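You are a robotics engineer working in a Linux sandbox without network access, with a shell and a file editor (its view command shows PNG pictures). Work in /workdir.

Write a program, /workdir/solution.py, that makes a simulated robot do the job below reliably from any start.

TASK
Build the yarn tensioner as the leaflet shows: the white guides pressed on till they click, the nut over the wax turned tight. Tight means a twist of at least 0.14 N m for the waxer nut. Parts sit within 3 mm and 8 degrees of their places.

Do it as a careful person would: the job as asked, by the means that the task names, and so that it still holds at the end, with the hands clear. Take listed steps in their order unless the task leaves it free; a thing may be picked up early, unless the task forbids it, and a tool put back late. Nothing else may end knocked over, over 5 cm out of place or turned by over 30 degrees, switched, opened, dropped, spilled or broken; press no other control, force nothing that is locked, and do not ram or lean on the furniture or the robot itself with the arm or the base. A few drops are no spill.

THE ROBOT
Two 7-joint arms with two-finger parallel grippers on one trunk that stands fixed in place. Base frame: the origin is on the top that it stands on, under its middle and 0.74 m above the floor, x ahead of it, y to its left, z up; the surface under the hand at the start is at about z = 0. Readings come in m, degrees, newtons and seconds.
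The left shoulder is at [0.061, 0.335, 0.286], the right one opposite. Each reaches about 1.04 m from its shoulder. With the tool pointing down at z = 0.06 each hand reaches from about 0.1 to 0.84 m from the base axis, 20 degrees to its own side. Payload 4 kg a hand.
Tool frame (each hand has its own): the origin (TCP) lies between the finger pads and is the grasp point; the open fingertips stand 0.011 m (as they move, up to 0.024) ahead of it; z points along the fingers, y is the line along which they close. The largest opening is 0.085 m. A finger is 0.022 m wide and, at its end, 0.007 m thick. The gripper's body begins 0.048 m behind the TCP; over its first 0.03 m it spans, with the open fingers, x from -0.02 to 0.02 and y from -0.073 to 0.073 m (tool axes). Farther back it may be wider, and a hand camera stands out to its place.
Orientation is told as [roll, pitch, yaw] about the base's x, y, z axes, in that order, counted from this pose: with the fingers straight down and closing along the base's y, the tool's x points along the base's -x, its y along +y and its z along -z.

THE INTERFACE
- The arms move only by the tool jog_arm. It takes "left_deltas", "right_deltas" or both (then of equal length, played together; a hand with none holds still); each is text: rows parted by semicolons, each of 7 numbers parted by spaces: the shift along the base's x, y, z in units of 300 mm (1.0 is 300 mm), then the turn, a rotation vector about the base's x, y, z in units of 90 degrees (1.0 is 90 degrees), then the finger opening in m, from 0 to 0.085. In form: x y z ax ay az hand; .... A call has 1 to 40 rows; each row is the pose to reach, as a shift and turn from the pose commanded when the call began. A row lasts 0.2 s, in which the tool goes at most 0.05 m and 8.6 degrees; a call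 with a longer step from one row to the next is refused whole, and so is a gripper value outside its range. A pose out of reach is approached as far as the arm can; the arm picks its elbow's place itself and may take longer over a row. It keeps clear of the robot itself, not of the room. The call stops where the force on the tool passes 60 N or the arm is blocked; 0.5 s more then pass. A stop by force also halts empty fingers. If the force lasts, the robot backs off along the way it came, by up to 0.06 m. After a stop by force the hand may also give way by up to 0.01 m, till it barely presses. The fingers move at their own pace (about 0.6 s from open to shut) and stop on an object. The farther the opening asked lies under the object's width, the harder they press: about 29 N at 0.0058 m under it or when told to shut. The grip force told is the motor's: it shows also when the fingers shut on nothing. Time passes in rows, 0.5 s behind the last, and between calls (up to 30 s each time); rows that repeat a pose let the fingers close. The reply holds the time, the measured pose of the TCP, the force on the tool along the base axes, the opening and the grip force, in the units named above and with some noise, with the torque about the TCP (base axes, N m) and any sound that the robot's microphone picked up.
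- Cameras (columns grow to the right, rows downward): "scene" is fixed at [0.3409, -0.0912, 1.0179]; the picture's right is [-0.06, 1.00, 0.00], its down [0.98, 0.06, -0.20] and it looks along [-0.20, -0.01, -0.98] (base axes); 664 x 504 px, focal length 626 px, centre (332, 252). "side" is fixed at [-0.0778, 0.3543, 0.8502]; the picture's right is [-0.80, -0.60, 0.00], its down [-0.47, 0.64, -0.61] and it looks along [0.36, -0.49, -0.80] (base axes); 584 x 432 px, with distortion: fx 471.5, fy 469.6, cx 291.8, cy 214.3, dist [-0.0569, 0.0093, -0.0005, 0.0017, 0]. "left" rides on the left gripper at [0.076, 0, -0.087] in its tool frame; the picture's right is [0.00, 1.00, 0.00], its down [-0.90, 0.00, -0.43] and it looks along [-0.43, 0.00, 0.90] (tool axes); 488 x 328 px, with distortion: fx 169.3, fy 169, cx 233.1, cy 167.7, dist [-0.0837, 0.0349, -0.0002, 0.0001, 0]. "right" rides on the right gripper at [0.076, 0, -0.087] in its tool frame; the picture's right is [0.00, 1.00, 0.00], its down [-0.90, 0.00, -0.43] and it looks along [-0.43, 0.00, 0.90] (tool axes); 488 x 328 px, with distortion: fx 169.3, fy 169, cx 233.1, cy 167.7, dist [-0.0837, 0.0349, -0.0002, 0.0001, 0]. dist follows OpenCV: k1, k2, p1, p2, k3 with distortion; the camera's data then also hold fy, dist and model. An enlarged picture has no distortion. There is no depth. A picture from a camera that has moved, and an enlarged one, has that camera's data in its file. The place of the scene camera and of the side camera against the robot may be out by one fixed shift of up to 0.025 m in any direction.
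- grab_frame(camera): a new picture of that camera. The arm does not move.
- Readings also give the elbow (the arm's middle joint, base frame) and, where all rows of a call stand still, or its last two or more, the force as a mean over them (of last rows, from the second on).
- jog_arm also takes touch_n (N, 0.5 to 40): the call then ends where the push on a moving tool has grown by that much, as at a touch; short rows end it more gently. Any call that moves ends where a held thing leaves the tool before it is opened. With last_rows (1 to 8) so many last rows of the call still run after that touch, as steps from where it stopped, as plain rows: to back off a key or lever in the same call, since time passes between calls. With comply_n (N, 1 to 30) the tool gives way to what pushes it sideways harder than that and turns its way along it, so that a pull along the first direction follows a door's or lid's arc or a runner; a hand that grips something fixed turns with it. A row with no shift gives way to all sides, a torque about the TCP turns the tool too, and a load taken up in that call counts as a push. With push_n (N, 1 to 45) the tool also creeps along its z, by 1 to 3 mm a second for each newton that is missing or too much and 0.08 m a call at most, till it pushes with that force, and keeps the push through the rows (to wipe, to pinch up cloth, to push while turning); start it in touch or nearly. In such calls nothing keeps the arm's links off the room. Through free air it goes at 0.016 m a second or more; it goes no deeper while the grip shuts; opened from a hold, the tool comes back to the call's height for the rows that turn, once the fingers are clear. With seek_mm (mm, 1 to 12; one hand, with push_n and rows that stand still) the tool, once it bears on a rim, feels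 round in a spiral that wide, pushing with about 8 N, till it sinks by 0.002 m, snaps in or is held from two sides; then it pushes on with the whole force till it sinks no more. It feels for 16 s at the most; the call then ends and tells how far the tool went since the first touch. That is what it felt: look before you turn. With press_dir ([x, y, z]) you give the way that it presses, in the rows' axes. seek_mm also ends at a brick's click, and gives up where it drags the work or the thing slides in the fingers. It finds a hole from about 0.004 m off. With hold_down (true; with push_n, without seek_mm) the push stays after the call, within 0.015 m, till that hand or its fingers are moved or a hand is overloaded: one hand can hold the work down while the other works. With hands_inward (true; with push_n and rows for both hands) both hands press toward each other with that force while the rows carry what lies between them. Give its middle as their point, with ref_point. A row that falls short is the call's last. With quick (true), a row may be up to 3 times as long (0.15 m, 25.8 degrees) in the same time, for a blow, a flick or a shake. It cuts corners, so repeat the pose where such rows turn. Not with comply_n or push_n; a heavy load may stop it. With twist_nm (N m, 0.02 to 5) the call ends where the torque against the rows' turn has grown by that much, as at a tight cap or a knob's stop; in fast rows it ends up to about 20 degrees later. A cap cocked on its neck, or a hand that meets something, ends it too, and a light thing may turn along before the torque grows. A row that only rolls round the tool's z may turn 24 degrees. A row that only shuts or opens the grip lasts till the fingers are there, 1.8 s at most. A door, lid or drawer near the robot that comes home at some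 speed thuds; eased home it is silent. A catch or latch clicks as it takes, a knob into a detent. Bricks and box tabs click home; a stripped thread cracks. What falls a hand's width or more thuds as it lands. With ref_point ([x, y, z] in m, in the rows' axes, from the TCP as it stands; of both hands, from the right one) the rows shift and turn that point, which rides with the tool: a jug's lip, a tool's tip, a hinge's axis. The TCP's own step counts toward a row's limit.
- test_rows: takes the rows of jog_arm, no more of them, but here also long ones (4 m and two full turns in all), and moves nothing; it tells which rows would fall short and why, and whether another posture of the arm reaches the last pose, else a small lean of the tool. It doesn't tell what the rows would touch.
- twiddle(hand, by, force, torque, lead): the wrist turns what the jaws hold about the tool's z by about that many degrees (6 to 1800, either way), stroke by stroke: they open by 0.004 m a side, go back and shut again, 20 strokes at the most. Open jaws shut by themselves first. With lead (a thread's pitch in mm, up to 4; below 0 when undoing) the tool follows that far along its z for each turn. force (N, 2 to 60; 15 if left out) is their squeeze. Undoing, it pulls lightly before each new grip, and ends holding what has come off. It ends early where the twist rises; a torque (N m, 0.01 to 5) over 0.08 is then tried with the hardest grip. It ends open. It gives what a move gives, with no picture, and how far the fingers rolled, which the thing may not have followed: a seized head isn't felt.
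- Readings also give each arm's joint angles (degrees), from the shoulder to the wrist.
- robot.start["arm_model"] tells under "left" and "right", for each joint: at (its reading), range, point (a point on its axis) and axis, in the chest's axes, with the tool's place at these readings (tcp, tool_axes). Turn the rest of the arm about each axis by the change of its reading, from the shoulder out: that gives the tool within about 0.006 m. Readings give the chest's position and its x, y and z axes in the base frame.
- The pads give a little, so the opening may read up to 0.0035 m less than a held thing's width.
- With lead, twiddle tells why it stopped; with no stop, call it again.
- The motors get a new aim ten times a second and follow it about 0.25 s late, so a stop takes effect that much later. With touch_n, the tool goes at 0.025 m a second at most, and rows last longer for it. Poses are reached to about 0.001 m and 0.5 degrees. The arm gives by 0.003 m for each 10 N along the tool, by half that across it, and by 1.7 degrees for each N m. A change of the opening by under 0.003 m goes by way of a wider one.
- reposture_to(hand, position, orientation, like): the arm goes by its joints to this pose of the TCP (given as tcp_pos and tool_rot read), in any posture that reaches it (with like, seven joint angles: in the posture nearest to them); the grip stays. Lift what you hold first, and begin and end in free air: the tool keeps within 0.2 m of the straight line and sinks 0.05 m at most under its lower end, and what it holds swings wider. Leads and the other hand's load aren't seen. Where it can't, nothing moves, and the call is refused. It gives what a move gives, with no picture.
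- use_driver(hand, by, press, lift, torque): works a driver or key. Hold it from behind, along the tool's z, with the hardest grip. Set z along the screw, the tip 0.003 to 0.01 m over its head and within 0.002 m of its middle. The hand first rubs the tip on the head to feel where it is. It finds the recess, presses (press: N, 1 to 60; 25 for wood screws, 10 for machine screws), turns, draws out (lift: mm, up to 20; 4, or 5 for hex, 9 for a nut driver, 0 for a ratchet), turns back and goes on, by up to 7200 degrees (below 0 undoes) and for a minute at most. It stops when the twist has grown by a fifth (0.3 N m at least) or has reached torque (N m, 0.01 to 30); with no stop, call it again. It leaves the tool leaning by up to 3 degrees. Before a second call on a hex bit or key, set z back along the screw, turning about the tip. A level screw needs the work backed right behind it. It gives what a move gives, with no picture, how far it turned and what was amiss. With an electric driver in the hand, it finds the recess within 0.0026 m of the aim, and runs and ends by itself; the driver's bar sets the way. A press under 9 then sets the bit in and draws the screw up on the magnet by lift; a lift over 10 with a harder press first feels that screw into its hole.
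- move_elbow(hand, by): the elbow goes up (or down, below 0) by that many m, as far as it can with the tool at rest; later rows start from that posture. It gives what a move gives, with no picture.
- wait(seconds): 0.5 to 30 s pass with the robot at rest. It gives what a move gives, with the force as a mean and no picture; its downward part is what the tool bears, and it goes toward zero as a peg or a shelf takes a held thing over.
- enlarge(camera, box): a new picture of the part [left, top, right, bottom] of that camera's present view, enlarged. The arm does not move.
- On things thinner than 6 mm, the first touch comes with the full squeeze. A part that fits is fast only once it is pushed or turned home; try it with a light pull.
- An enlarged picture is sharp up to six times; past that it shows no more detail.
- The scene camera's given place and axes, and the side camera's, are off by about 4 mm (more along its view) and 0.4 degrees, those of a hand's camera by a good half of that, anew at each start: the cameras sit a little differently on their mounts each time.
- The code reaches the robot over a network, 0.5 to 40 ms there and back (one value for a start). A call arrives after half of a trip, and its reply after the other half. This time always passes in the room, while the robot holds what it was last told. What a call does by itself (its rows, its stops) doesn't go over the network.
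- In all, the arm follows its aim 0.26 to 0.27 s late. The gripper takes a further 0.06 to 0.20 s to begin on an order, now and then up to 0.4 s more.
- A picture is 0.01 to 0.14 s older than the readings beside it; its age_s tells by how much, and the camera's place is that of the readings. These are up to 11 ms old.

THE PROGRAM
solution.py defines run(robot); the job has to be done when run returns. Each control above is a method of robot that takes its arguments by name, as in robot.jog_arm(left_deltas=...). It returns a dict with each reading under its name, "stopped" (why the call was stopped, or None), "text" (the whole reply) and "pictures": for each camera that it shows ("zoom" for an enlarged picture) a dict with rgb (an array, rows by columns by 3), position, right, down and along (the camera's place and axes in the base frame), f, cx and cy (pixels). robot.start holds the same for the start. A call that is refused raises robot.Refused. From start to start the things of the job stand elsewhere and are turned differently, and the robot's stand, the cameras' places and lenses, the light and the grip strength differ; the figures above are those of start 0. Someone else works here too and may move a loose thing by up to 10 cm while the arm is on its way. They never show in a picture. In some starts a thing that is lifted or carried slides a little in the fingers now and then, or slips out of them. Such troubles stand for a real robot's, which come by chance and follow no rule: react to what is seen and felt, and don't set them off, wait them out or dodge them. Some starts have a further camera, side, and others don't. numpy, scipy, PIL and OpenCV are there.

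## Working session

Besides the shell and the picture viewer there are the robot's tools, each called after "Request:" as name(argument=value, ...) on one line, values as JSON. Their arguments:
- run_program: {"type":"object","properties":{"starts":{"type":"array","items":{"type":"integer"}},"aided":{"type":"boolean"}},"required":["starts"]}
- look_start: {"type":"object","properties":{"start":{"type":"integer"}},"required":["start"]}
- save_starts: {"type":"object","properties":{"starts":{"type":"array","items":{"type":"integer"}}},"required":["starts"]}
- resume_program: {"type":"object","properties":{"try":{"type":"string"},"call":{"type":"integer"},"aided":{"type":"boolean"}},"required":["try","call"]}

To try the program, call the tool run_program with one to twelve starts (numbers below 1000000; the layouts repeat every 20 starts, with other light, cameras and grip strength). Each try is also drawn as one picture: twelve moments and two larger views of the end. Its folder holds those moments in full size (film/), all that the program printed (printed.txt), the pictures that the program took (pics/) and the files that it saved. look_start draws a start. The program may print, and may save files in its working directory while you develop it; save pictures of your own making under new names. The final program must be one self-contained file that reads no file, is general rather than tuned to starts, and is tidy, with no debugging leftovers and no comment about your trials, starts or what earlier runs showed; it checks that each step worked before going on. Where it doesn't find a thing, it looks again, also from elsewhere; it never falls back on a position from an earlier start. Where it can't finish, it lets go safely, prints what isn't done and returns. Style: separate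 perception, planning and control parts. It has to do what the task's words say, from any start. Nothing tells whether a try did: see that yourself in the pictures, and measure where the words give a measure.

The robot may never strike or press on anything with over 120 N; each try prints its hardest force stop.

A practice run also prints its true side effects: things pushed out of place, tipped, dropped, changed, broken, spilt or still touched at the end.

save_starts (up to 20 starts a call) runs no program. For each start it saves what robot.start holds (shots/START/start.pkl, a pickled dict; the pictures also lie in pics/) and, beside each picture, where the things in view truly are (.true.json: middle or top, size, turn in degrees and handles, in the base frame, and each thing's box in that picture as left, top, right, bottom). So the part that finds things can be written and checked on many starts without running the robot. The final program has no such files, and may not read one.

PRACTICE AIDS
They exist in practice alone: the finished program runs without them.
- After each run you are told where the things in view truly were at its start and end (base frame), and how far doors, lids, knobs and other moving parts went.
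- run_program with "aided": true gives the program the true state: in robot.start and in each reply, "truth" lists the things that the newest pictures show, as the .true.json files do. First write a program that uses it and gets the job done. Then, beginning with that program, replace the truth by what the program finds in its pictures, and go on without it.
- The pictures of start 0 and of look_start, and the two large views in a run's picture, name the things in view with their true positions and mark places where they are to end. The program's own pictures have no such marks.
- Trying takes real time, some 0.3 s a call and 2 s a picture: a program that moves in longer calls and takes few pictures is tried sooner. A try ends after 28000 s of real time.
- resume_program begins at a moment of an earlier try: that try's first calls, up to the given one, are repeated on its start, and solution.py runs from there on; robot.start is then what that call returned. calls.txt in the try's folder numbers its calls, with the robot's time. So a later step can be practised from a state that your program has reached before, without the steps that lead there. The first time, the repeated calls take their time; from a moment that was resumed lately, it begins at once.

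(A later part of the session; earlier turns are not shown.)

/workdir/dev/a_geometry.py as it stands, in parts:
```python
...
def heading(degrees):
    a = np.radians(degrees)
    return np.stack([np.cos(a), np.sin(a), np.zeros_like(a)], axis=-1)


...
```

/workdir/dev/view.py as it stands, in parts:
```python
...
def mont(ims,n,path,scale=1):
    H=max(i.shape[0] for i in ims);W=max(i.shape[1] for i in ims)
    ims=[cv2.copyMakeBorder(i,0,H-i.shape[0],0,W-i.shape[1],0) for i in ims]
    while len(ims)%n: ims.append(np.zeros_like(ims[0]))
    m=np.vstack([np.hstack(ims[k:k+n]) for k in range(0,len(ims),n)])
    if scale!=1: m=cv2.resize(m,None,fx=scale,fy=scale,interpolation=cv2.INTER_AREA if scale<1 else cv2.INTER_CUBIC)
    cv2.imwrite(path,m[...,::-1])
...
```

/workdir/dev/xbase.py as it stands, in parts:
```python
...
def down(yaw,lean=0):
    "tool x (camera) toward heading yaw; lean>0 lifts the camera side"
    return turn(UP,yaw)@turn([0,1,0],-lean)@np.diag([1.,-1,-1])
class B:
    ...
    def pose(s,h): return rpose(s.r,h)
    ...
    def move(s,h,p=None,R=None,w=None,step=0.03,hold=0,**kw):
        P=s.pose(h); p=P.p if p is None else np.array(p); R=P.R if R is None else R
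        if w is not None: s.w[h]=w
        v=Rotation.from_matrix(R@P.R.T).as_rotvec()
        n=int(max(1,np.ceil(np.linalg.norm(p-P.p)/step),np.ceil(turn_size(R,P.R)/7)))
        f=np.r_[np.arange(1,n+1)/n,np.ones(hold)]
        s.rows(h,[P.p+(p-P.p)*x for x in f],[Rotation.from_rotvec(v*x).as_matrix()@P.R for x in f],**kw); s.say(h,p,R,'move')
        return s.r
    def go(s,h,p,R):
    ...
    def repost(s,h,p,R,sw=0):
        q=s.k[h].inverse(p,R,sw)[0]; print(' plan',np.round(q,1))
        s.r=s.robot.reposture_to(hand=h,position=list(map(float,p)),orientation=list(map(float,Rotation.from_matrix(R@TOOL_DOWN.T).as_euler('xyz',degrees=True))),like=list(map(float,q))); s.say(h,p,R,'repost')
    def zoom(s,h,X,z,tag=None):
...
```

View /tmp/a.png

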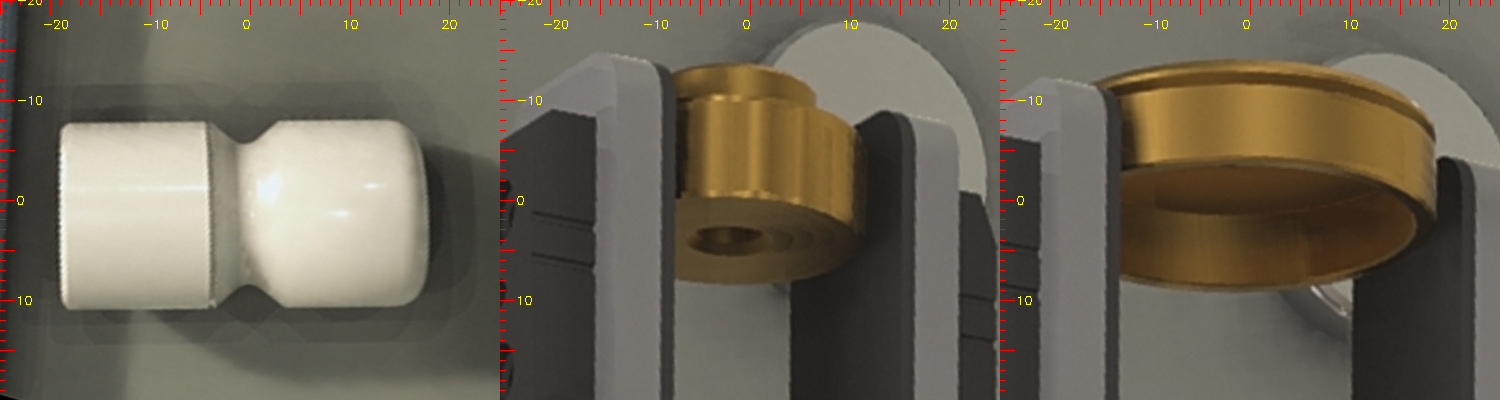

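View /tmp/b.png

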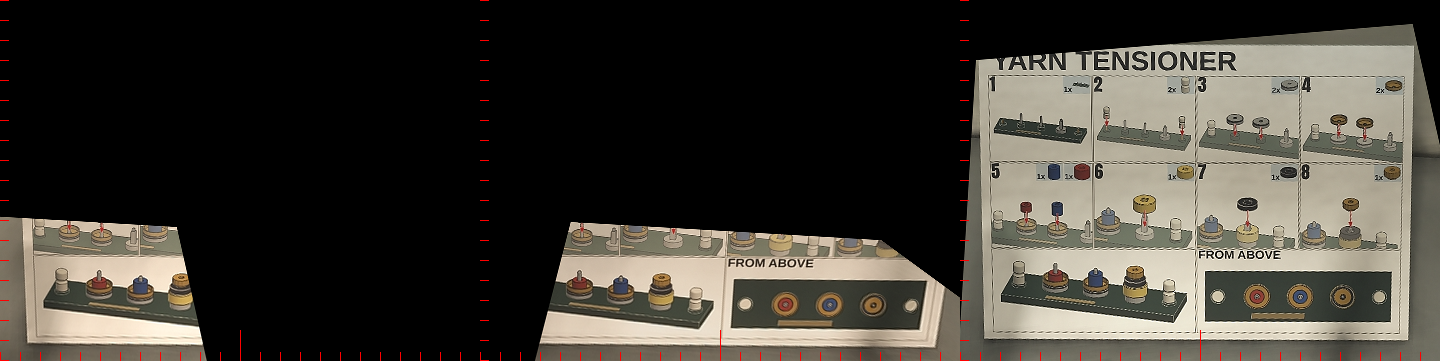

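```bash
cd /workdir; ls; ls dev runs; cat dev/a_geometry.py; cat dev/c_kin.py
```

```text
dev
pics
runs
shots
solution.py
start0
dev:
a_geometry.py
base.py
c_kin.py
ex2.py
ex3.py
ex4.py
ortho.py
view.py
xbase.py

runs:
002_start9
003_start9
004_start4
005_start0
005_start10
005_start15
005_start2
006_start1
006_start11
006_start12
006_start13
006_start14
006_start3
006_start4
006_start5
006_start6
006_start7
006_start8
006_start9
"""Builds the yarn tensioner of the leaflet with a two-armed robot.

The file has five parts: the geometry of the job, perception (pictures to poses), planning
(poses to collision-free motions), control (motions to robot calls) and the job itself.
Lengths are in m and angles in degrees, in the robot's base frame unless a name says otherwise.
"""
from dataclasses import dataclass, field, replace

import cv2
import numpy as np
from scipy.spatial.transform import Rotation

# ======================================================================================
# Geometry
# ======================================================================================

MM = 0.001
UP = np.array([0.0, 0.0, 1.0])
TOOL_DOWN = np.diag([-1.0, 1.0, -1.0])
HANDS = ("left", "right")


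def unit(v):
    v = np.asarray(v, float)
    return v / np.maximum(np.linalg.norm(v, axis=-1, keepdims=True), 1e-12)


def turn(axis, degrees):
    """Rotation matrix (or a stack of them) about an axis."""
    return Rotation.from_rotvec(np.multiply.outer(np.radians(degrees), unit(axis))).as_matrix()


def turn_between(a, b):
    """The smallest rotation that takes direction a to direction b."""
    axis = np.cross(a, b)
    if np.linalg.norm(axis) < 1e-9:
        axis = frame_about(a)[:, 0]
    return turn(axis, angle_between(a, b))


def angle_between(a, b):
    return np.degrees(np.arccos(np.clip(np.sum(unit(a) * unit(b), axis=-1), -1, 1)))


def turn_size(a, b):
    """The angle of the rotation between two orientations."""
    return np.degrees(Rotation.from_matrix(a @ np.swapaxes(b, -1, -2)).magnitude())


def heading(degrees):
    a = np.radians(degrees)
    return np.stack([np.cos(a), np.sin(a), np.zeros_like(a)], axis=-1)


def frame_about(z, x_hint=None):
    """A right-handed frame with the given z axis and its x axis nearest to the hint."""
    z = unit(z)
    if x_hint is None:
        x_hint = np.eye(3)[np.argmin(np.abs(z))]
    y = unit(np.cross(z, x_hint))
    return np.column_stack([np.cross(y, z), y, z])


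@dataclass(frozen=True)
class Pose:
    """A rigid placement: position p and rotation matrix R."""
    p: np.ndarray
    R: np.ndarray

    def __matmul__(self, other):
        return Pose(self.p + self.R @ other.p, self.R @ other.R)

    def inverse(self):
        return Pose(-self.R.T @ self.p, self.R.T)

    def apply(self, points):
        return np.asarray(points) @ self.R.T + self.p

    def local(self, points):
        return (np.asarray(points) - self.p) @ self.R

    def shifted(self, by):
        return Pose(self.p + by, self.R)

    @property
    def axis(self):
        return self.R[:, 2]


class Kinematics:
    """One arm as a ball shoulder, a hinged elbow and a ball wrist; all methods take stacks."""

    def __init__(self, model, chest):
        placed, points, axes = Pose(np.array(chest, float), np.eye(3)), [], []
        for point, axis, reading in zip(model["point"], model["axis"], model["at"]):
            points.append(placed.apply(point))
            axes.append(placed.R @ axis)
            R = turn(axis, -reading)
            placed = placed @ Pose(point - R @ point, R)
        heights = [points[1][2], points[3][2], points[5][2], placed.apply(model["tcp"])[2]]
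        self.upper, self.fore, self.hand = np.diff(heights)
        self.shoulder = np.array([*points[0][:2], heights[0]])
        self.sign = np.sign([axis[1] + axis[2] for axis in axes])
        self.limits = np.array(model["range"], float)
        self.flange = placed.R @ np.array(model["tool_axes"]).T

    @staticmethod
    def _chain(angles):
        R = np.eye(3)
        for i, angle in enumerate(angles):
            R = R @ turn([0, 1, 0] if i % 2 else UP, angle)
        return R

    def forward(self, joints):
        """Elbow, wrist, tool position and tool rotation for rows of joint angles."""
        a = (np.atleast_2d(joints) * self.sign).T
        elbow = self.shoulder + self.upper * self._chain(a[:2])[:, :, 2]
        wrist = elbow + self.fore * self._chain(a[:4])[:, :, 2]
        R = self._chain(a)
        return elbow, wrist, wrist + self.hand * R[:, :, 2], R @ self.flange

    def inverse(self, p, R, swivel=0.0):
        """Joint angles with the elbow up, swung out by swivel; NaN where out of reach."""
        p, R = np.reshape(p, (-1, 3)), np.reshape(R, (-1, 3, 3))
        span = p - self.hand * R[:, :, 2] - self.shoulder
        length, along = np.linalg.norm(span, axis=1), unit(span)
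        bend = (length ** 2 - self.upper ** 2 - self.fore ** 2) / (2 * self.upper * self.fore)
        lift = np.arccos(np.clip((self.upper ** 2 + length ** 2 - self.fore ** 2)
                                 / (2 * self.upper * length), -1, 1))[:, None]
        above = unit(UP - along * along[:, 2:])
        swing = np.reshape(np.radians(swivel), (-1, 1))
        out = np.cos(swing) * above + np.sin(swing) * np.cross(along, above)
        upper = np.cos(lift) * along + np.sin(lift) * out
        a1, a2 = self._aim(upper, along)
        fore = np.einsum("nij,ni->nj", self._chain([a1, a2]), span - self.upper * upper)
        a3 = np.degrees(np.arctan2(fore[:, 1], fore[:, 0]))
        a4 = np.degrees(np.arccos(np.clip(bend, -1, 1)))
        rest = np.swapaxes(self._chain([a1, a2, a3, a4]), 1, 2) @ R @ self.flange.T
        a5, a6 = self._aim(rest[:, :, 2], np.array([[1.0, 0, 0]]))
        rest = np.swapaxes(self._chain([a5, a6]), 1, 2) @ rest
        a7 = np.degrees(np.arctan2(rest[:, 1, 0], rest[:, 0, 0]))
        joints = np.column_stack([a1, a2, a3, a4, a5, a6, a7]) * self.sign
        joints[np.abs(bend) > 1] = np.nan
        return joints

    @staticmethod
    def _aim(direction, ahead):
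        """Pan and tilt that point a z axis along direction, panning toward ahead."""
        side = np.where(np.sum(direction[:, :2] * ahead[:, :2], axis=1) < 0, -1.0, 1.0)
        return (np.degrees(np.arctan2(side * direction[:, 1], side * direction[:, 0])),
                side * np.degrees(np.arccos(np.clip(direction[:, 2], -1, 1))))

    def margin(self, joints):
        """Each joint's distance from its nearer limit, negative where out of reach."""
        gaps = np.minimum(joints - self.limits[:, 0], self.limits[:, 1] - joints)
        return np.nan_to_num(gaps, nan=-180.0)
```

```bash
cd /workdir; cat dev/xbase.py; cat dev/view.py; cat dev/ex4.py
```

```text
import pickle, time
np.set_printoptions(precision=4,suppress=True,linewidth=170)
def proj(p,X):
    d=np.atleast_2d(X)-p['position']; z=d@p['along']; x=d@p['right']/z; y=d@p['down']/z
    if 'dist' in p:
        k=p['dist']; r2=x*x+y*y; s=1+k[0]*r2+k[1]*r2*r2; x,y=x*s,y*s
    return np.stack([p['cx']+p['f']*x, p['cy']+p.get('fy',p['f'])*y],1)
def rpose(r,h): return Pose(np.array(r[h+'_tcp_pos']), Rotation.from_euler('xyz',r[h+'_tool_rot'],degrees=True).as_matrix()@TOOL_DOWN)
def down(yaw,lean=0):
    "tool x (camera) toward heading yaw; lean>0 lifts the camera side"
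    return turn(UP,yaw)@turn([0,1,0],-lean)@np.diag([1.,-1,-1])
class B:
    def __init__(s,robot):
        s.robot=robot; s.r=robot.start; s.w={h:0.085 for h in HANDS}; s.log=[]
        s.k={h:Kinematics(robot.start['arm_model'][h],robot.start['chest position']) for h in HANDS}
    def pose(s,h): return rpose(s.r,h)
    def say(s,h,p,R,tag):
        P=s.pose(h); print(tag,h,'t',s.r['time_s'],'err',np.round((P.p-p)*1e3,1),np.round(turn_size(R,P.R),1),s.r[h+'_joint angles'],s.r[h+'_ft_force'],'w',s.r[h+'_gripper_width'],s.r[h+'_grip_force'],s.r['stopped'])
    def rows(s,h,ps,Rs,**kw):
        for k in range(0,len(ps),40):
            P=s.pose(h)
            rows=";".join(" ".join(f"{x:.5f}" for x in [*((p-P.p)/0.3),*(Rotation.from_matrix(R@P.R.T).as_rotvec(degrees=True)/90),s.w[h]]) for p,R in zip(ps[k:k+40],Rs[k:k+40]))
            s.r=s.robot.jog_arm(**{h+'_deltas':rows},**kw)
    def move(s,h,p=None,R=None,w=None,step=0.03,hold=0,**kw):
        P=s.pose(h); p=P.p if p is None else np.array(p); R=P.R if R is None else R
        if w is not None: s.w[h]=w
        v=Rotation.from_matrix(R@P.R.T).as_rotvec()
        n=int(max(1,np.ceil(np.linalg.norm(p-P.p)/step),np.ceil(turn_size(R,P.R)/7)))
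        f=np.r_[np.arange(1,n+1)/n,np.ones(hold)]
        s.rows(h,[P.p+(p-P.p)*x for x in f],[Rotation.from_rotvec(v*x).as_matrix()@P.R for x in f],**kw); s.say(h,p,R,'move')
        return s.r
    def go(s,h,p,R):
        k=s.k[h]; P=s.pose(h); q0=k.inverse(P.p,P.R)[0]; q1=k.inverse(p,R)[0]
        if k.margin(q1).min()<1: print('unreachable',q1); return False
        n=2
        while True:
            _,_,ps,Rs=k.forward(np.linspace(q0,q1,n))
            if np.linalg.norm(np.diff(ps,axis=0),axis=1).max()<0.04 and turn_size(Rs[1:],Rs[:-1]).max()<7.5: break
            n+=1
        s.rows(h,ps[1:],Rs[1:]); print(' plan',np.round(q1,1)); s.say(h,p,R,'go'); return True
    def repost(s,h,p,R,sw=0):
        q=s.k[h].inverse(p,R,sw)[0]; print(' plan',np.round(q,1))
        s.r=s.robot.reposture_to(hand=h,position=list(map(float,p)),orientation=list(map(float,Rotation.from_matrix(R@TOOL_DOWN.T).as_euler('xyz',degrees=True))),like=list(map(float,q))); s.say(h,p,R,'repost')
    def zoom(s,h,X,z,tag=None):
        c=s.robot.start['pictures'][h]; cam=dict(c)
        if h in HANDS:
            M=s.pose(h)@rpose(s.robot.start,h).inverse(); cam['position']=M.apply(c['position'])
            for k in('right','down','along'): cam[k]=M.R@c[k]
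        u=proj(cam,X)[0]; H,W=c['rgb'].shape[:2]; w,hh=W/z/2,H/z/2
        u=np.clip(u,[w,hh],[W-w,H-hh])
        r=s.robot.enlarge(camera=h,box=[int(round(x)) for x in(u[0]-w,u[1]-hh,u[0]+w,u[1]+hh)])
        s.log.append(dict(tag=tag,pic=r['pictures']['zoom'],pose={g:(rpose(r if g+'_tcp_pos' in r else s.r,g).p,rpose(r if g+'_tcp_pos' in r else s.r,g).R) for g in HANDS},X=X,hand=h,w={g:s.r[g+'_gripper_width'] for g in HANDS},truth=r.get('truth')))
        return r['pictures']['zoom']
import sys; sys.path.insert(0,'/workdir/dev')
exec(open('/workdir/dev/a_geometry.py').read()); exec(open('/workdir/dev/xbase.py').read())
def mont(ims,n,path,scale=1):
    H=max(i.shape[0] for i in ims);W=max(i.shape[1] for i in ims)
    ims=[cv2.copyMakeBorder(i,0,H-i.shape[0],0,W-i.shape[1],0) for i in ims]
    while len(ims)%n: ims.append(np.zeros_like(ims[0]))
    m=np.vstack([np.hstack(ims[k:k+n]) for k in range(0,len(ims),n)])
    if scale!=1: m=cv2.resize(m,None,fx=scale,fy=scale,interpolation=cv2.INTER_AREA if scale<1 else cv2.INTER_CUBIC)
    cv2.imwrite(path,m[...,::-1])
def plane(pic,o,a,b,ra,rb,res):
    A,Bb=np.meshgrid(np.arange(*ra,res),np.arange(*rb,res))
    u=proj(pic,(o+A[...,None]*a+Bb[...,None]*b).reshape(-1,3)).astype(np.float32).reshape(*A.shape,2)-.5
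    return cv2.remap(pic['rgb'],u[...,0],u[...,1],cv2.INTER_CUBIC)
def grid(im,ra,rb,res,gain=1.0):
    im=cv2.convertScaleAbs(im,alpha=gain)
    for a in np.arange(np.ceil(ra[0]/0.001),ra[1]/0.001):
        x=int((a*0.001-ra[0])/res); cv2.line(im,(x,0),(x,14 if a%5==0 else 5),(255,0,0))
        if a%10==0: cv2.putText(im,str(int(a)),(x-8,28),0,.4,(255,255,0))
    for a in np.arange(np.ceil(rb[0]/0.001),rb[1]/0.001):
        x=int((a*0.001-rb[0])/res); cv2.line(im,(0,x),(14 if a%5==0 else 5,x),(255,0,0))
        if a%10==0: cv2.putText(im,str(int(a)),(16,x+4),0,.4,(255,255,0))
    return im
def run(robot):
    import builtins; builtins.print=lambda *a,**k:None
    b=B(robot); T=robot.start['truth']; t0=time.time()
    def box(h,bx,tag):
        r=robot.enlarge(camera=h,box=bx)
        b.log.append(dict(tag=tag,pic=r['pictures']['zoom'],pose={g:(b.pose(g).p,b.pose(g).R) for g in HANDS},hand=h,w={g:b.r[g+'_gripper_width'] for g in HANDS},truth=r.get('truth'),q={g:b.r[g+'_joint angles'] for g in HANDS}))
    def head(h,p): d=np.array(p)-b.k[h].shoulder; return np.degrees(np.arctan2(d[1],d[0]))
    def elbow(h):
        k=b.k[h]; P=b.pose(h); e=k.forward(k.inverse(P.p,P.R))[0][0]
        d=np.linalg.norm(e-b.r[h+'_elbow'])
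        if d>0.07:
            t=b.r['time_s']; b.r=robot.move_elbow(hand=h,by=0.2); print('elbow',round(d,3),'->',round(np.linalg.norm(e-b.r[h+'_elbow']),3),'took',b.r['time_s']-t,'moved',(b.pose(h).p-P.p)*1e3,b.r[h+'_joint angles'])
    try:
        leaf=[t for t in T if 'leaflet' in t['name']][0]['centre']; cy=leaf[1]
        bed=[t for t in T if 'bed' in t['name']][0]; bc=np.array(bed['centre'])
        for h in HANDS: box(h,[0,0,488,328],'start')
        park={'left':[0.26,0.36,0.34],'right':[0.26,-0.33,0.34]}
        for h in HANDS: b.repost(h,park[h],down(0))
        for h,s in(('left',1),('right',-1)):
            for x,y,lean in[(0.24,0.36,-25),(0.24,0.36,0),(0.38,0.36,0),(0.38,0.11,0),(0.24,0.11,0),(0.24,0.11,-25)]:
                p=[x,cy+s*y,0.25]
                if s*p[1]<0.0: p[1]=0.0
                if b.go(h,p,down(0,lean)):
                    elbow(h); box(h,[0,0,272,183],'survey'); box(h,[200,0,472,183],'survey')
            mine=[t for t in T if t['size'][0]<0.05 and (t['centre'][1]-cy)*s>0 and np.hypot(t['centre'][0]-0.06,t['centre'][1]-s*0.33)>0.22 and t['centre'][0]<leaf[0]-0.12]
            for t in mine:
                c=np.array(t['centre'])
                for dy in([0,80*s] if t['tilt'] or 'guide' in t['name'] else [0]):
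                    if b.go(h,[c[0],c[1],0.11],down(head(h,c)-dy)):
                        elbow(h); b.zoom(h,c,4,t['name'])
            if np.hypot(bc[0]-0.06,bc[1]-s*0.33)<0.6:
              for dy,z in((-85,0.15),(0,0.2),(85,0.15)):
                p=np.array([max(bc[0],0.25),bc[1],z])
                if b.go(h,p,down(head(h,p)+dy)):
                    elbow(h); b.zoom(h,bc,1.7,'bed'); b.zoom(h,bc,3.5,'bedz')
            b.go(h,park[h],down(0)); elbow(h)
    finally:
        pickle.dump((b.log,T,robot.start['arm_model']),open('log.pkl','wb')); print(time.time()-t0)
```

View /workdir/start0/pics/000_scene.png

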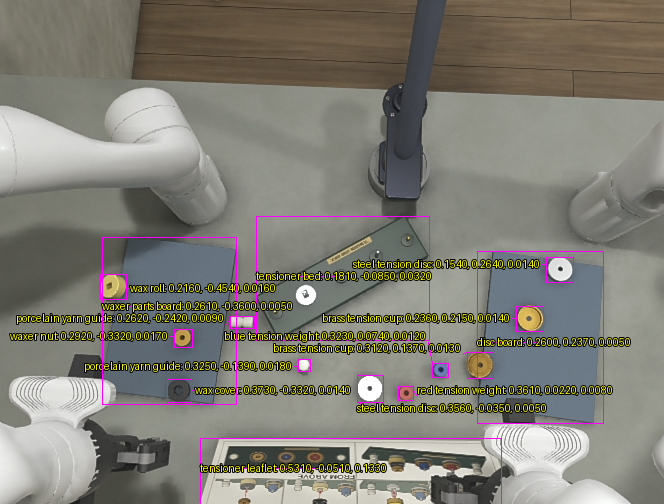

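```bash
cd /workdir; mkdir -p tmp; cat > tmp/v1.py <<'E'
exec(open('/workdir/dev/view.py').read())
L,T,am=pickle.load(open('runs/006_start4/log.pkl','rb'))
for t in T: print(t)
print([l['tag'] for l in L])
mont([l['pic']['rgb'] for l in L if l['tag']=='survey'][:12],3,'tmp/a.png')
mont([l['pic']['rgb'] for l in L if l['tag'] not in('survey','start')][:16],4,'tmp/b.png',0.85)
E
python tmp/v1.py
```

```text
{'name': 'tensioner bed', 'centre': [0.315, -0.082, 0.032], 'size': [0.28, 0.08, 0.064], 'yaw': -90.0, 'tilt': 0, 'foot_top_z': [0.0, 0.064]}
{'name': 'steel tension disc', 'centre': [0.587, 0.276, 0.005], 'size': [0.04, 0.04, 0.01], 'yaw': -114.0, 'tilt': 0, 'foot_top_z': [0.0, 0.01]}
{'name': 'brass tension cup', 'centre': [0.469, 0.37, 0.005], 'size': [0.04, 0.04, 0.01], 'yaw': 146.0, 'tilt': 0, 'foot_top_z': [0.0, 0.01]}
{'name': 'red tension weight', 'centre': [0.253, 0.31, 0.012], 'size': [0.022, 0.021, 0.015], 'yaw': 89.0, 'tilt': 28, 'foot_top_z': [-0.001, 0.024]}
{'name': 'steel tension disc', 'centre': [0.46, 0.001, 0.005], 'size': [0.04, 0.04, 0.01], 'yaw': 98.0, 'tilt': 0, 'foot_top_z': [0.0, 0.01]}
{'name': 'brass tension cup', 'centre': [0.214, 0.025, 0.005], 'size': [0.04, 0.04, 0.01], 'yaw': 140.0, 'tilt': 0, 'foot_top_z': [0.0, 0.01]}
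{'name': 'blue tension weight', 'centre': [0.397, -0.039, 0.012], 'size': [0.022, 0.021, 0.023], 'yaw': 118.0, 'tilt': 0, 'foot_top_z': [0.0, 0.023]}
{'name': 'wax roll', 'centre': [0.222, -0.124, 0.009], 'size': [0.038, 0.038, 0.018], 'yaw': 155.0, 'tilt': 0, 'foot_top_z': [0.0, 0.018]}
{'name': 'wax cover', 'centre': [0.425, -0.219, 0.005], 'size': [0.034, 0.034, 0.01], 'yaw': 147.0, 'tilt': 0, 'foot_top_z': [0.0, 0.01]}
{'name': 'porcelain yarn guide', 'centre': [0.243, -0.37, 0.027], 'size': [0.018, 0.018, 0.036], 'yaw': 110.0, 'tilt': 0, 'foot_top_z': [0.009, 0.045]}
{'name': 'porcelain yarn guide', 'centre': [0.426, -0.093, 0.018], 'size': [0.018, 0.018, 0.036], 'yaw': -31.0, 'tilt': 0, 'foot_top_z': [0.0, 0.036]}
{'name': 'waxer nut', 'centre': [0.315, -0.292, 0.017], 'size': [0.027, 0.027, 0.015], 'yaw': -154.0, 'tilt': 0, 'foot_top_z': [0.009, 0.024]}
{'name': 'tensioner leaflet', 'centre': [0.643, -0.056, 0.133], 'size': [0.42, 0.193, 0.265], 'yaw': -91.0, 'tilt': 0, 'foot_top_z': [0.0, 0.265]}
{'name': 'waxer parts board', 'centre': [0.362, -0.363, 0.005], 'size': [0.18, 0.25, 0.009], 'yaw': -93.0, 'tilt': 0, 'foot_top_z': [0.0, 0.009]}
{'name': 'disc board', 'centre': [0.343, 0.223, 0.005], 'size': [0.18, 0.25, 0.009], 'yaw': -80.0, 'tilt': 0, 'foot_top_z': [0.0, 0.009]}
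['start', 'start', 'survey', 'survey', 'survey', 'survey', 'survey', 'survey', 'survey', 'survey', 'survey', 'survey', 'survey', 'survey', 'brass tension cup', 'steel tension disc', 'brass tension cup', 'blue tension weight', 'bed', 'bedz', 'bed', 'bedz', 'bed', 'bedz', 'survey', 'survey', 'survey', 'survey', 'survey', 'survey', 'survey', 'survey', 'survey', 'survey', 'survey', 'survey', 'wax roll', 'wax cover', 'porcelain yarn guide', 'porcelain yarn guide', 'waxer nut', 'bed', 'bedz', 'bed', 'bedz', 'bed', 'bedz']
```

View /workdir/tmp/a.png

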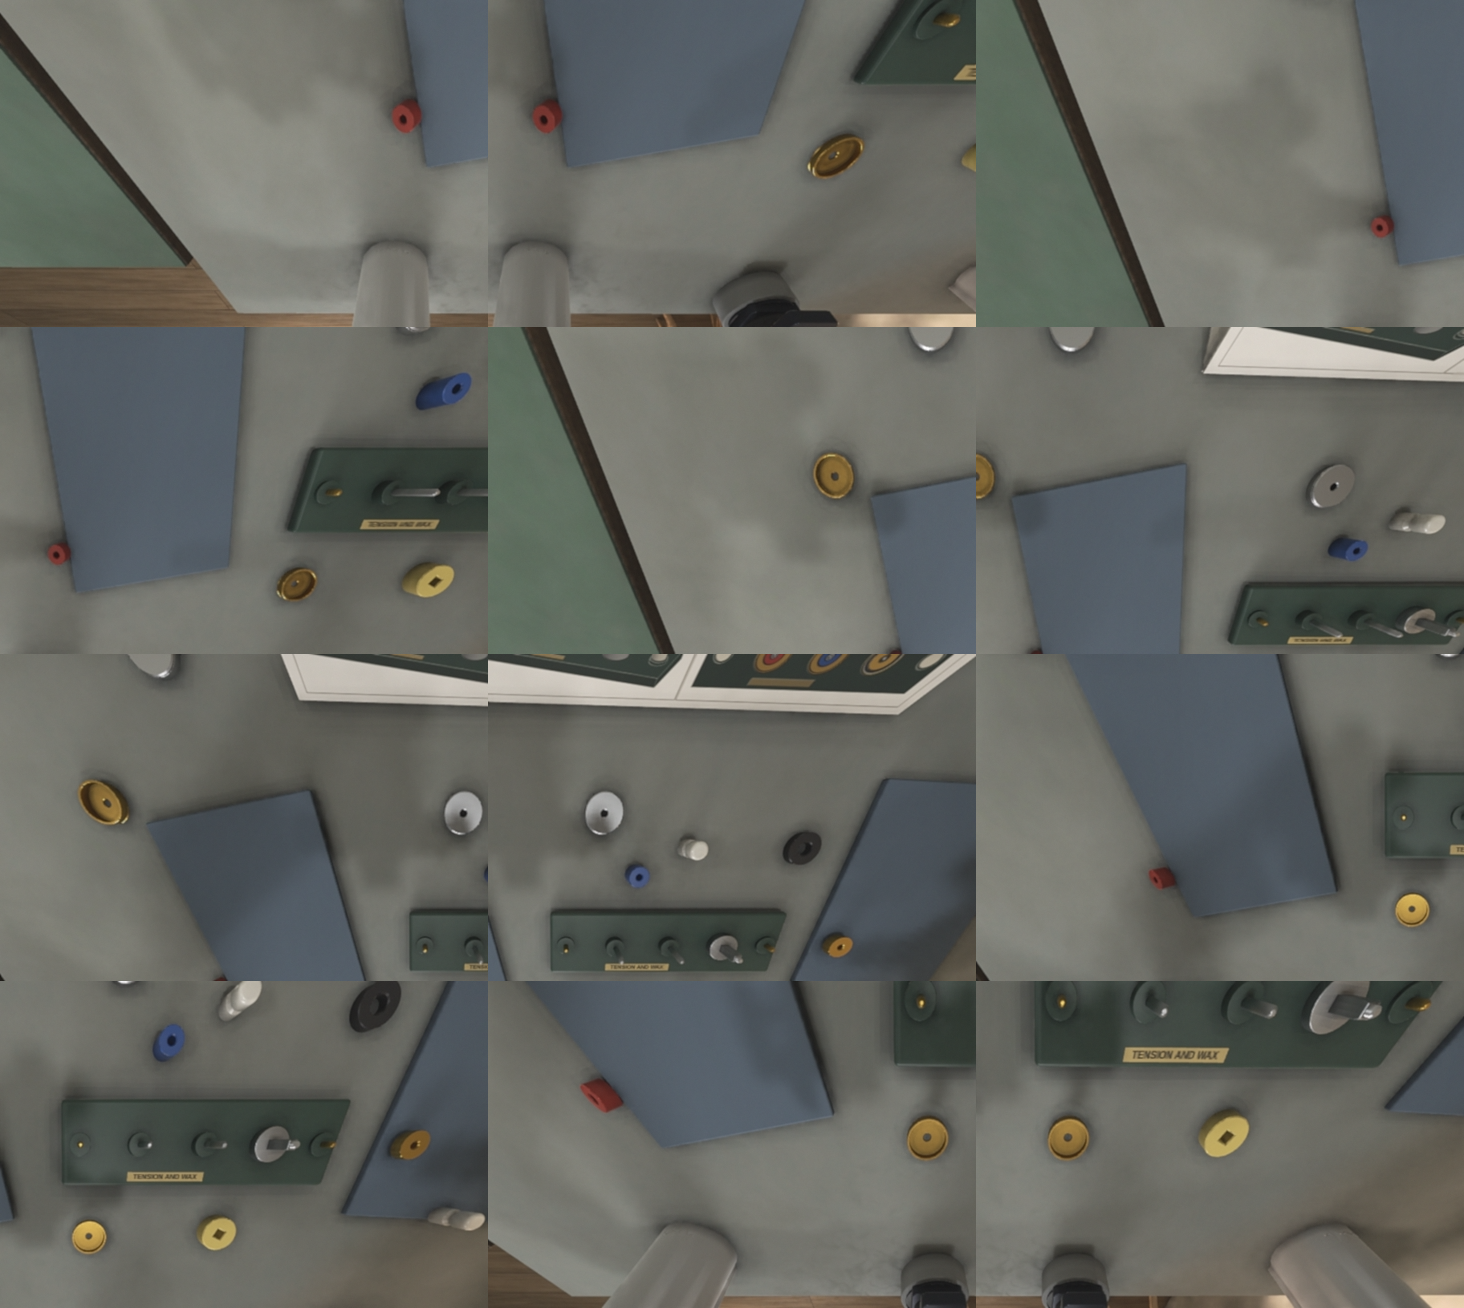

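View /workdir/tmp/b.png

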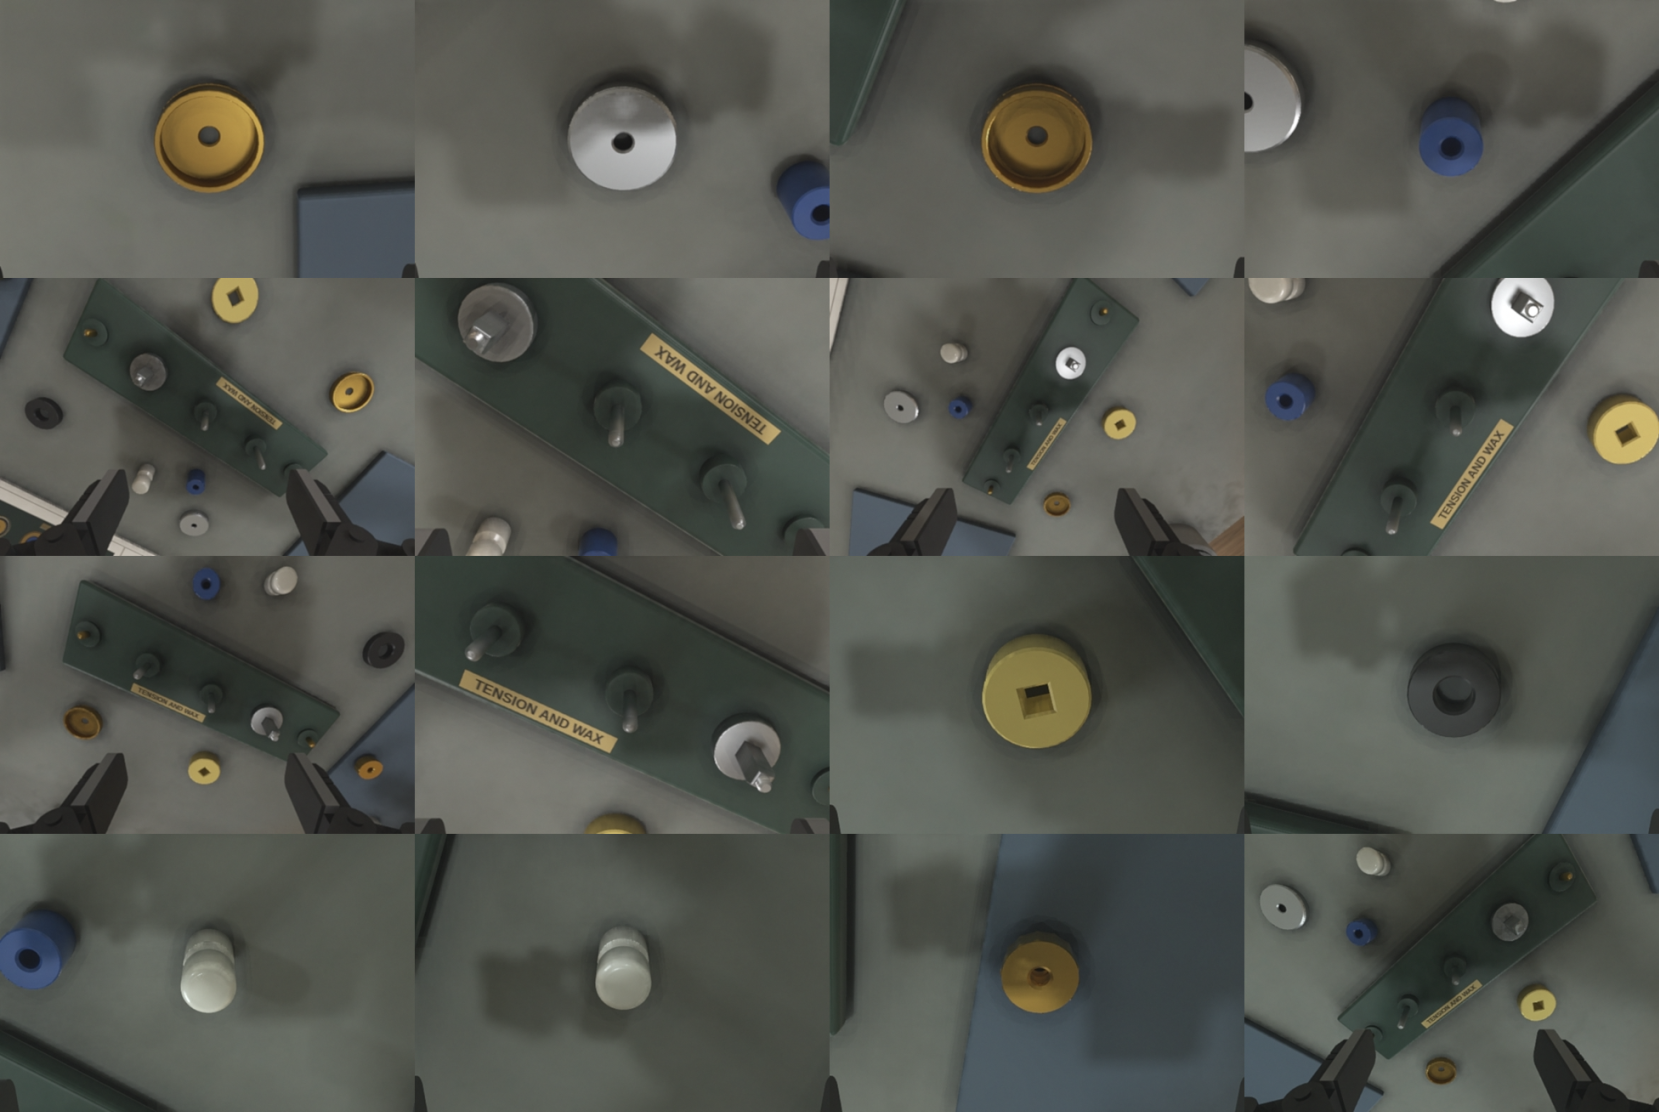

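```bash
cd /workdir; cat > dev/ex5.py <<'E'
def run(robot):
    b=B(robot); T=robot.start['truth']; h='right'
    f=open('log.txt','w')
    import builtins; pr=builtins.print; builtins.print=lambda *a,**k:(pr(*a,file=f),f.flush())
    def find(n,near): return min([t for t in T if n in t['name']],key=lambda t:np.hypot(t['centre'][0]-near[0],t['centre'][1]-near[1]))
    bed=find('bed',(0,0)); bc=np.array(bed['centre']); bx=heading(bed['yaw'])
    def fix(p,R):
        for i in range(2): b.move(h,p,R,hold=1)
    def pick(t,d,yaw):
        c=np.array(t['centre']); top=t['foot_top_z'][1]; z=max(t['foot_top_z'][0]+.0255,top+.012)
        b.w[h]=d+.016; R=down(yaw)
        b.go(h,[c[0],c[1],.11],R); b.r=robot.move_elbow(hand=h,by=.2); b.move(h,[c[0],c[1],z+.03],R); b.move(h,[c[0],c[1],z],R,step=.012,hold=1)
        b.move(h,w=max(0,d-.008)); b.move(h,[c[0],c[1],.12]); return z-t['foot_top_z'][0]
    def txt(): print('   TEXT',b.r['text'].replace('\n',' | ')[:900])
    def put(s,foot,ztip,zseat,d,yaw,off=(0,0),fine=True):
        p=bc+bx*s+[off[0],off[1],0]; R=down(yaw)
        b.go(h,[p[0],p[1],.12],R); fix([p[0],p[1],ztip+foot+.005],R); b.zoom(h,np.array([p[0],p[1],ztip]),3,'over')
        z=ztip+foot+.005
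        while z>zseat+foot-.003:
            z-=.003 if fine else .05
            z=max(z,zseat+foot-.0031)
            b.move(h,[p[0],p[1],z],R,step=.002,hold=2,touch_n=6); print('    foot z',round((b.pose(h).p[2]-foot)*1e3,1),b.r[h+'_moment'])
            if b.r['stopped']: txt(); break
        return p,R
    def release(d):
        b.move(h,w=d+.012); P=b.pose(h); b.move(h,[P.p[0],P.p[1],.12]); b.zoom(h,P.p*[1,1,0]+[0,0,.03],3,'done')
    try:
        b.repost('left',[0.26,0.45,0.34],down(0)); b.repost(h,[0.26,-0.33,0.34],down(0))
        print('GUIDE'); foot=pick(find('guide',(.426,-.093)),.018,45); p,R=put(.124,foot,.033,.017,.018,90)
        for n in (8,15,25):
            b.move(h,hold=5,push_n=n); print(' push',n,round((b.pose(h).p[2]-foot)*1e3,1)); txt()
        release(.018)
        print('DISC'); foot=pick(find('steel',(.46,0)),.04,45); put(-.062,foot,.064,.024,.04,90,off=(.0015,0)); release(.04)
        print('CUP'); foot=pick(find('cup',(.2,0)),.04,90); put(-.062,foot,.064,.034,.04,90,fine=False); release(.04)
        print('BLUE'); foot=pick(find('blue',(.2,0)),.022,45); put(-.062,foot,.064,.037,.022,90,fine=False); release(.022)
        w=find('wax roll',(0,0))
        print('WAX'); foot=pick(w,.038,w['yaw']-90); put(.070,foot,.061,.024,.038,90); release(.038)
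        print('COVER'); foot=pick(find('cover',(0,0)),.034,20); put(.070,foot,.061,.042,.034,90,fine=False); release(.034)
        print('NUT'); foot=pick(find('waxer nut',(0,0)),.027,20); put(.070,foot,.061,.045,.027,90)
        for i in range(3):
            b.r=robot.twiddle(hand=h,by=720,force=15,torque=0.2,lead=1.0); txt(); print('    foot z',round((b.pose(h).p[2]-foot)*1e3,1),b.r['time_s']); b.zoom(h,b.pose(h).p+[0,0,-.02],3,'nut')
        release(.027)
    finally:
        pickle.dump((b.log,T),open('log.pkl','wb'))
E
cat dev/a_geometry.py dev/c_kin.py dev/xbase.py dev/ex5.py > solution.py
```

```text
(no output)
```

Request:
run_program(starts=[4], aided=true)

```text
start 4: the program ran to its end; ended at 333 s after 135 calls; force stops 0; side effects: none; picture: runs/007_start4/film.png
truly, at the start (base frame, m): tensioner bed middle [0.315, -0.082, 0.032], turned -90.0 degrees; steel tension disc middle [0.587, 0.276, 0.005], turned -114.0 degrees; brass tension cup middle [0.469, 0.37, 0.005], turned 146.0 degrees; red tension weight middle [0.253, 0.31, 0.012], turned 89.0 degrees; steel tension disc middle [0.46, 0.001, 0.005], turned 98.0 degrees; brass tension cup middle [0.214, 0.025, 0.005], turned 140.0 degrees; blue tension weight middle [0.397, -0.039, 0.012], turned 118.0 degrees; wax roll middle [0.222, -0.124, 0.009], turned 155.0 degrees; wax cover middle [0.425, -0.219, 0.005], turned 147.0 degrees; porcelain yarn guide middle [0.243, -0.37, 0.027], turned 110.0 degrees; porcelain yarn guide middle [0.426, -0.093, 0.018], turned -31.0 degrees; waxer nut middle [0.315, -0.292, 0.017], turned -154.0 degrees; tensioner leaflet middle [0.643, -0.056, 0.133], turned -91.0 degrees; waxer parts board middle [0.362, -0.363, 0.005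], turned -93.0 degrees; disc board middle [0.343, 0.223, 0.005], turned -80.0 degrees
truly, at the end (base frame, m): tensioner bed middle [0.315, -0.084, 0.032], turned -90.0 degrees; steel tension disc middle [0.587, 0.276, 0.005], turned -114.0 degrees; brass tension cup middle [0.469, 0.37, 0.005], turned 146.0 degrees; red tension weight middle [0.253, 0.31, 0.012], turned 89.0 degrees; steel tension disc middle [0.315, -0.022, 0.025], turned 138.0 degrees; brass tension cup middle [0.307, 0.016, 0.03], turned -122.0 degrees; blue tension weight middle [0.316, -0.021, 0.041], turned 162.0 degrees; wax roll middle [0.161, -0.112, 0.009], turned -159.0 degrees; wax cover middle [0.316, -0.15, 0.032], turned -128.0 degrees; porcelain yarn guide middle [0.243, -0.37, 0.027], turned 110.0 degrees; porcelain yarn guide middle [0.316, -0.206, 0.038], turned 15.0 degrees; waxer nut middle [0.316, -0.151, 0.063], turned 65.0 degrees; waxer parts board middle [0.362, -0.363, 0.005], turned -93.0 degrees; tensioner leaflet middle [0.643, -0.056, 0.133], turned -91.0 degrees; disc board middle [0.343, 0.223, 0.005], turned -80.0 degrees
```

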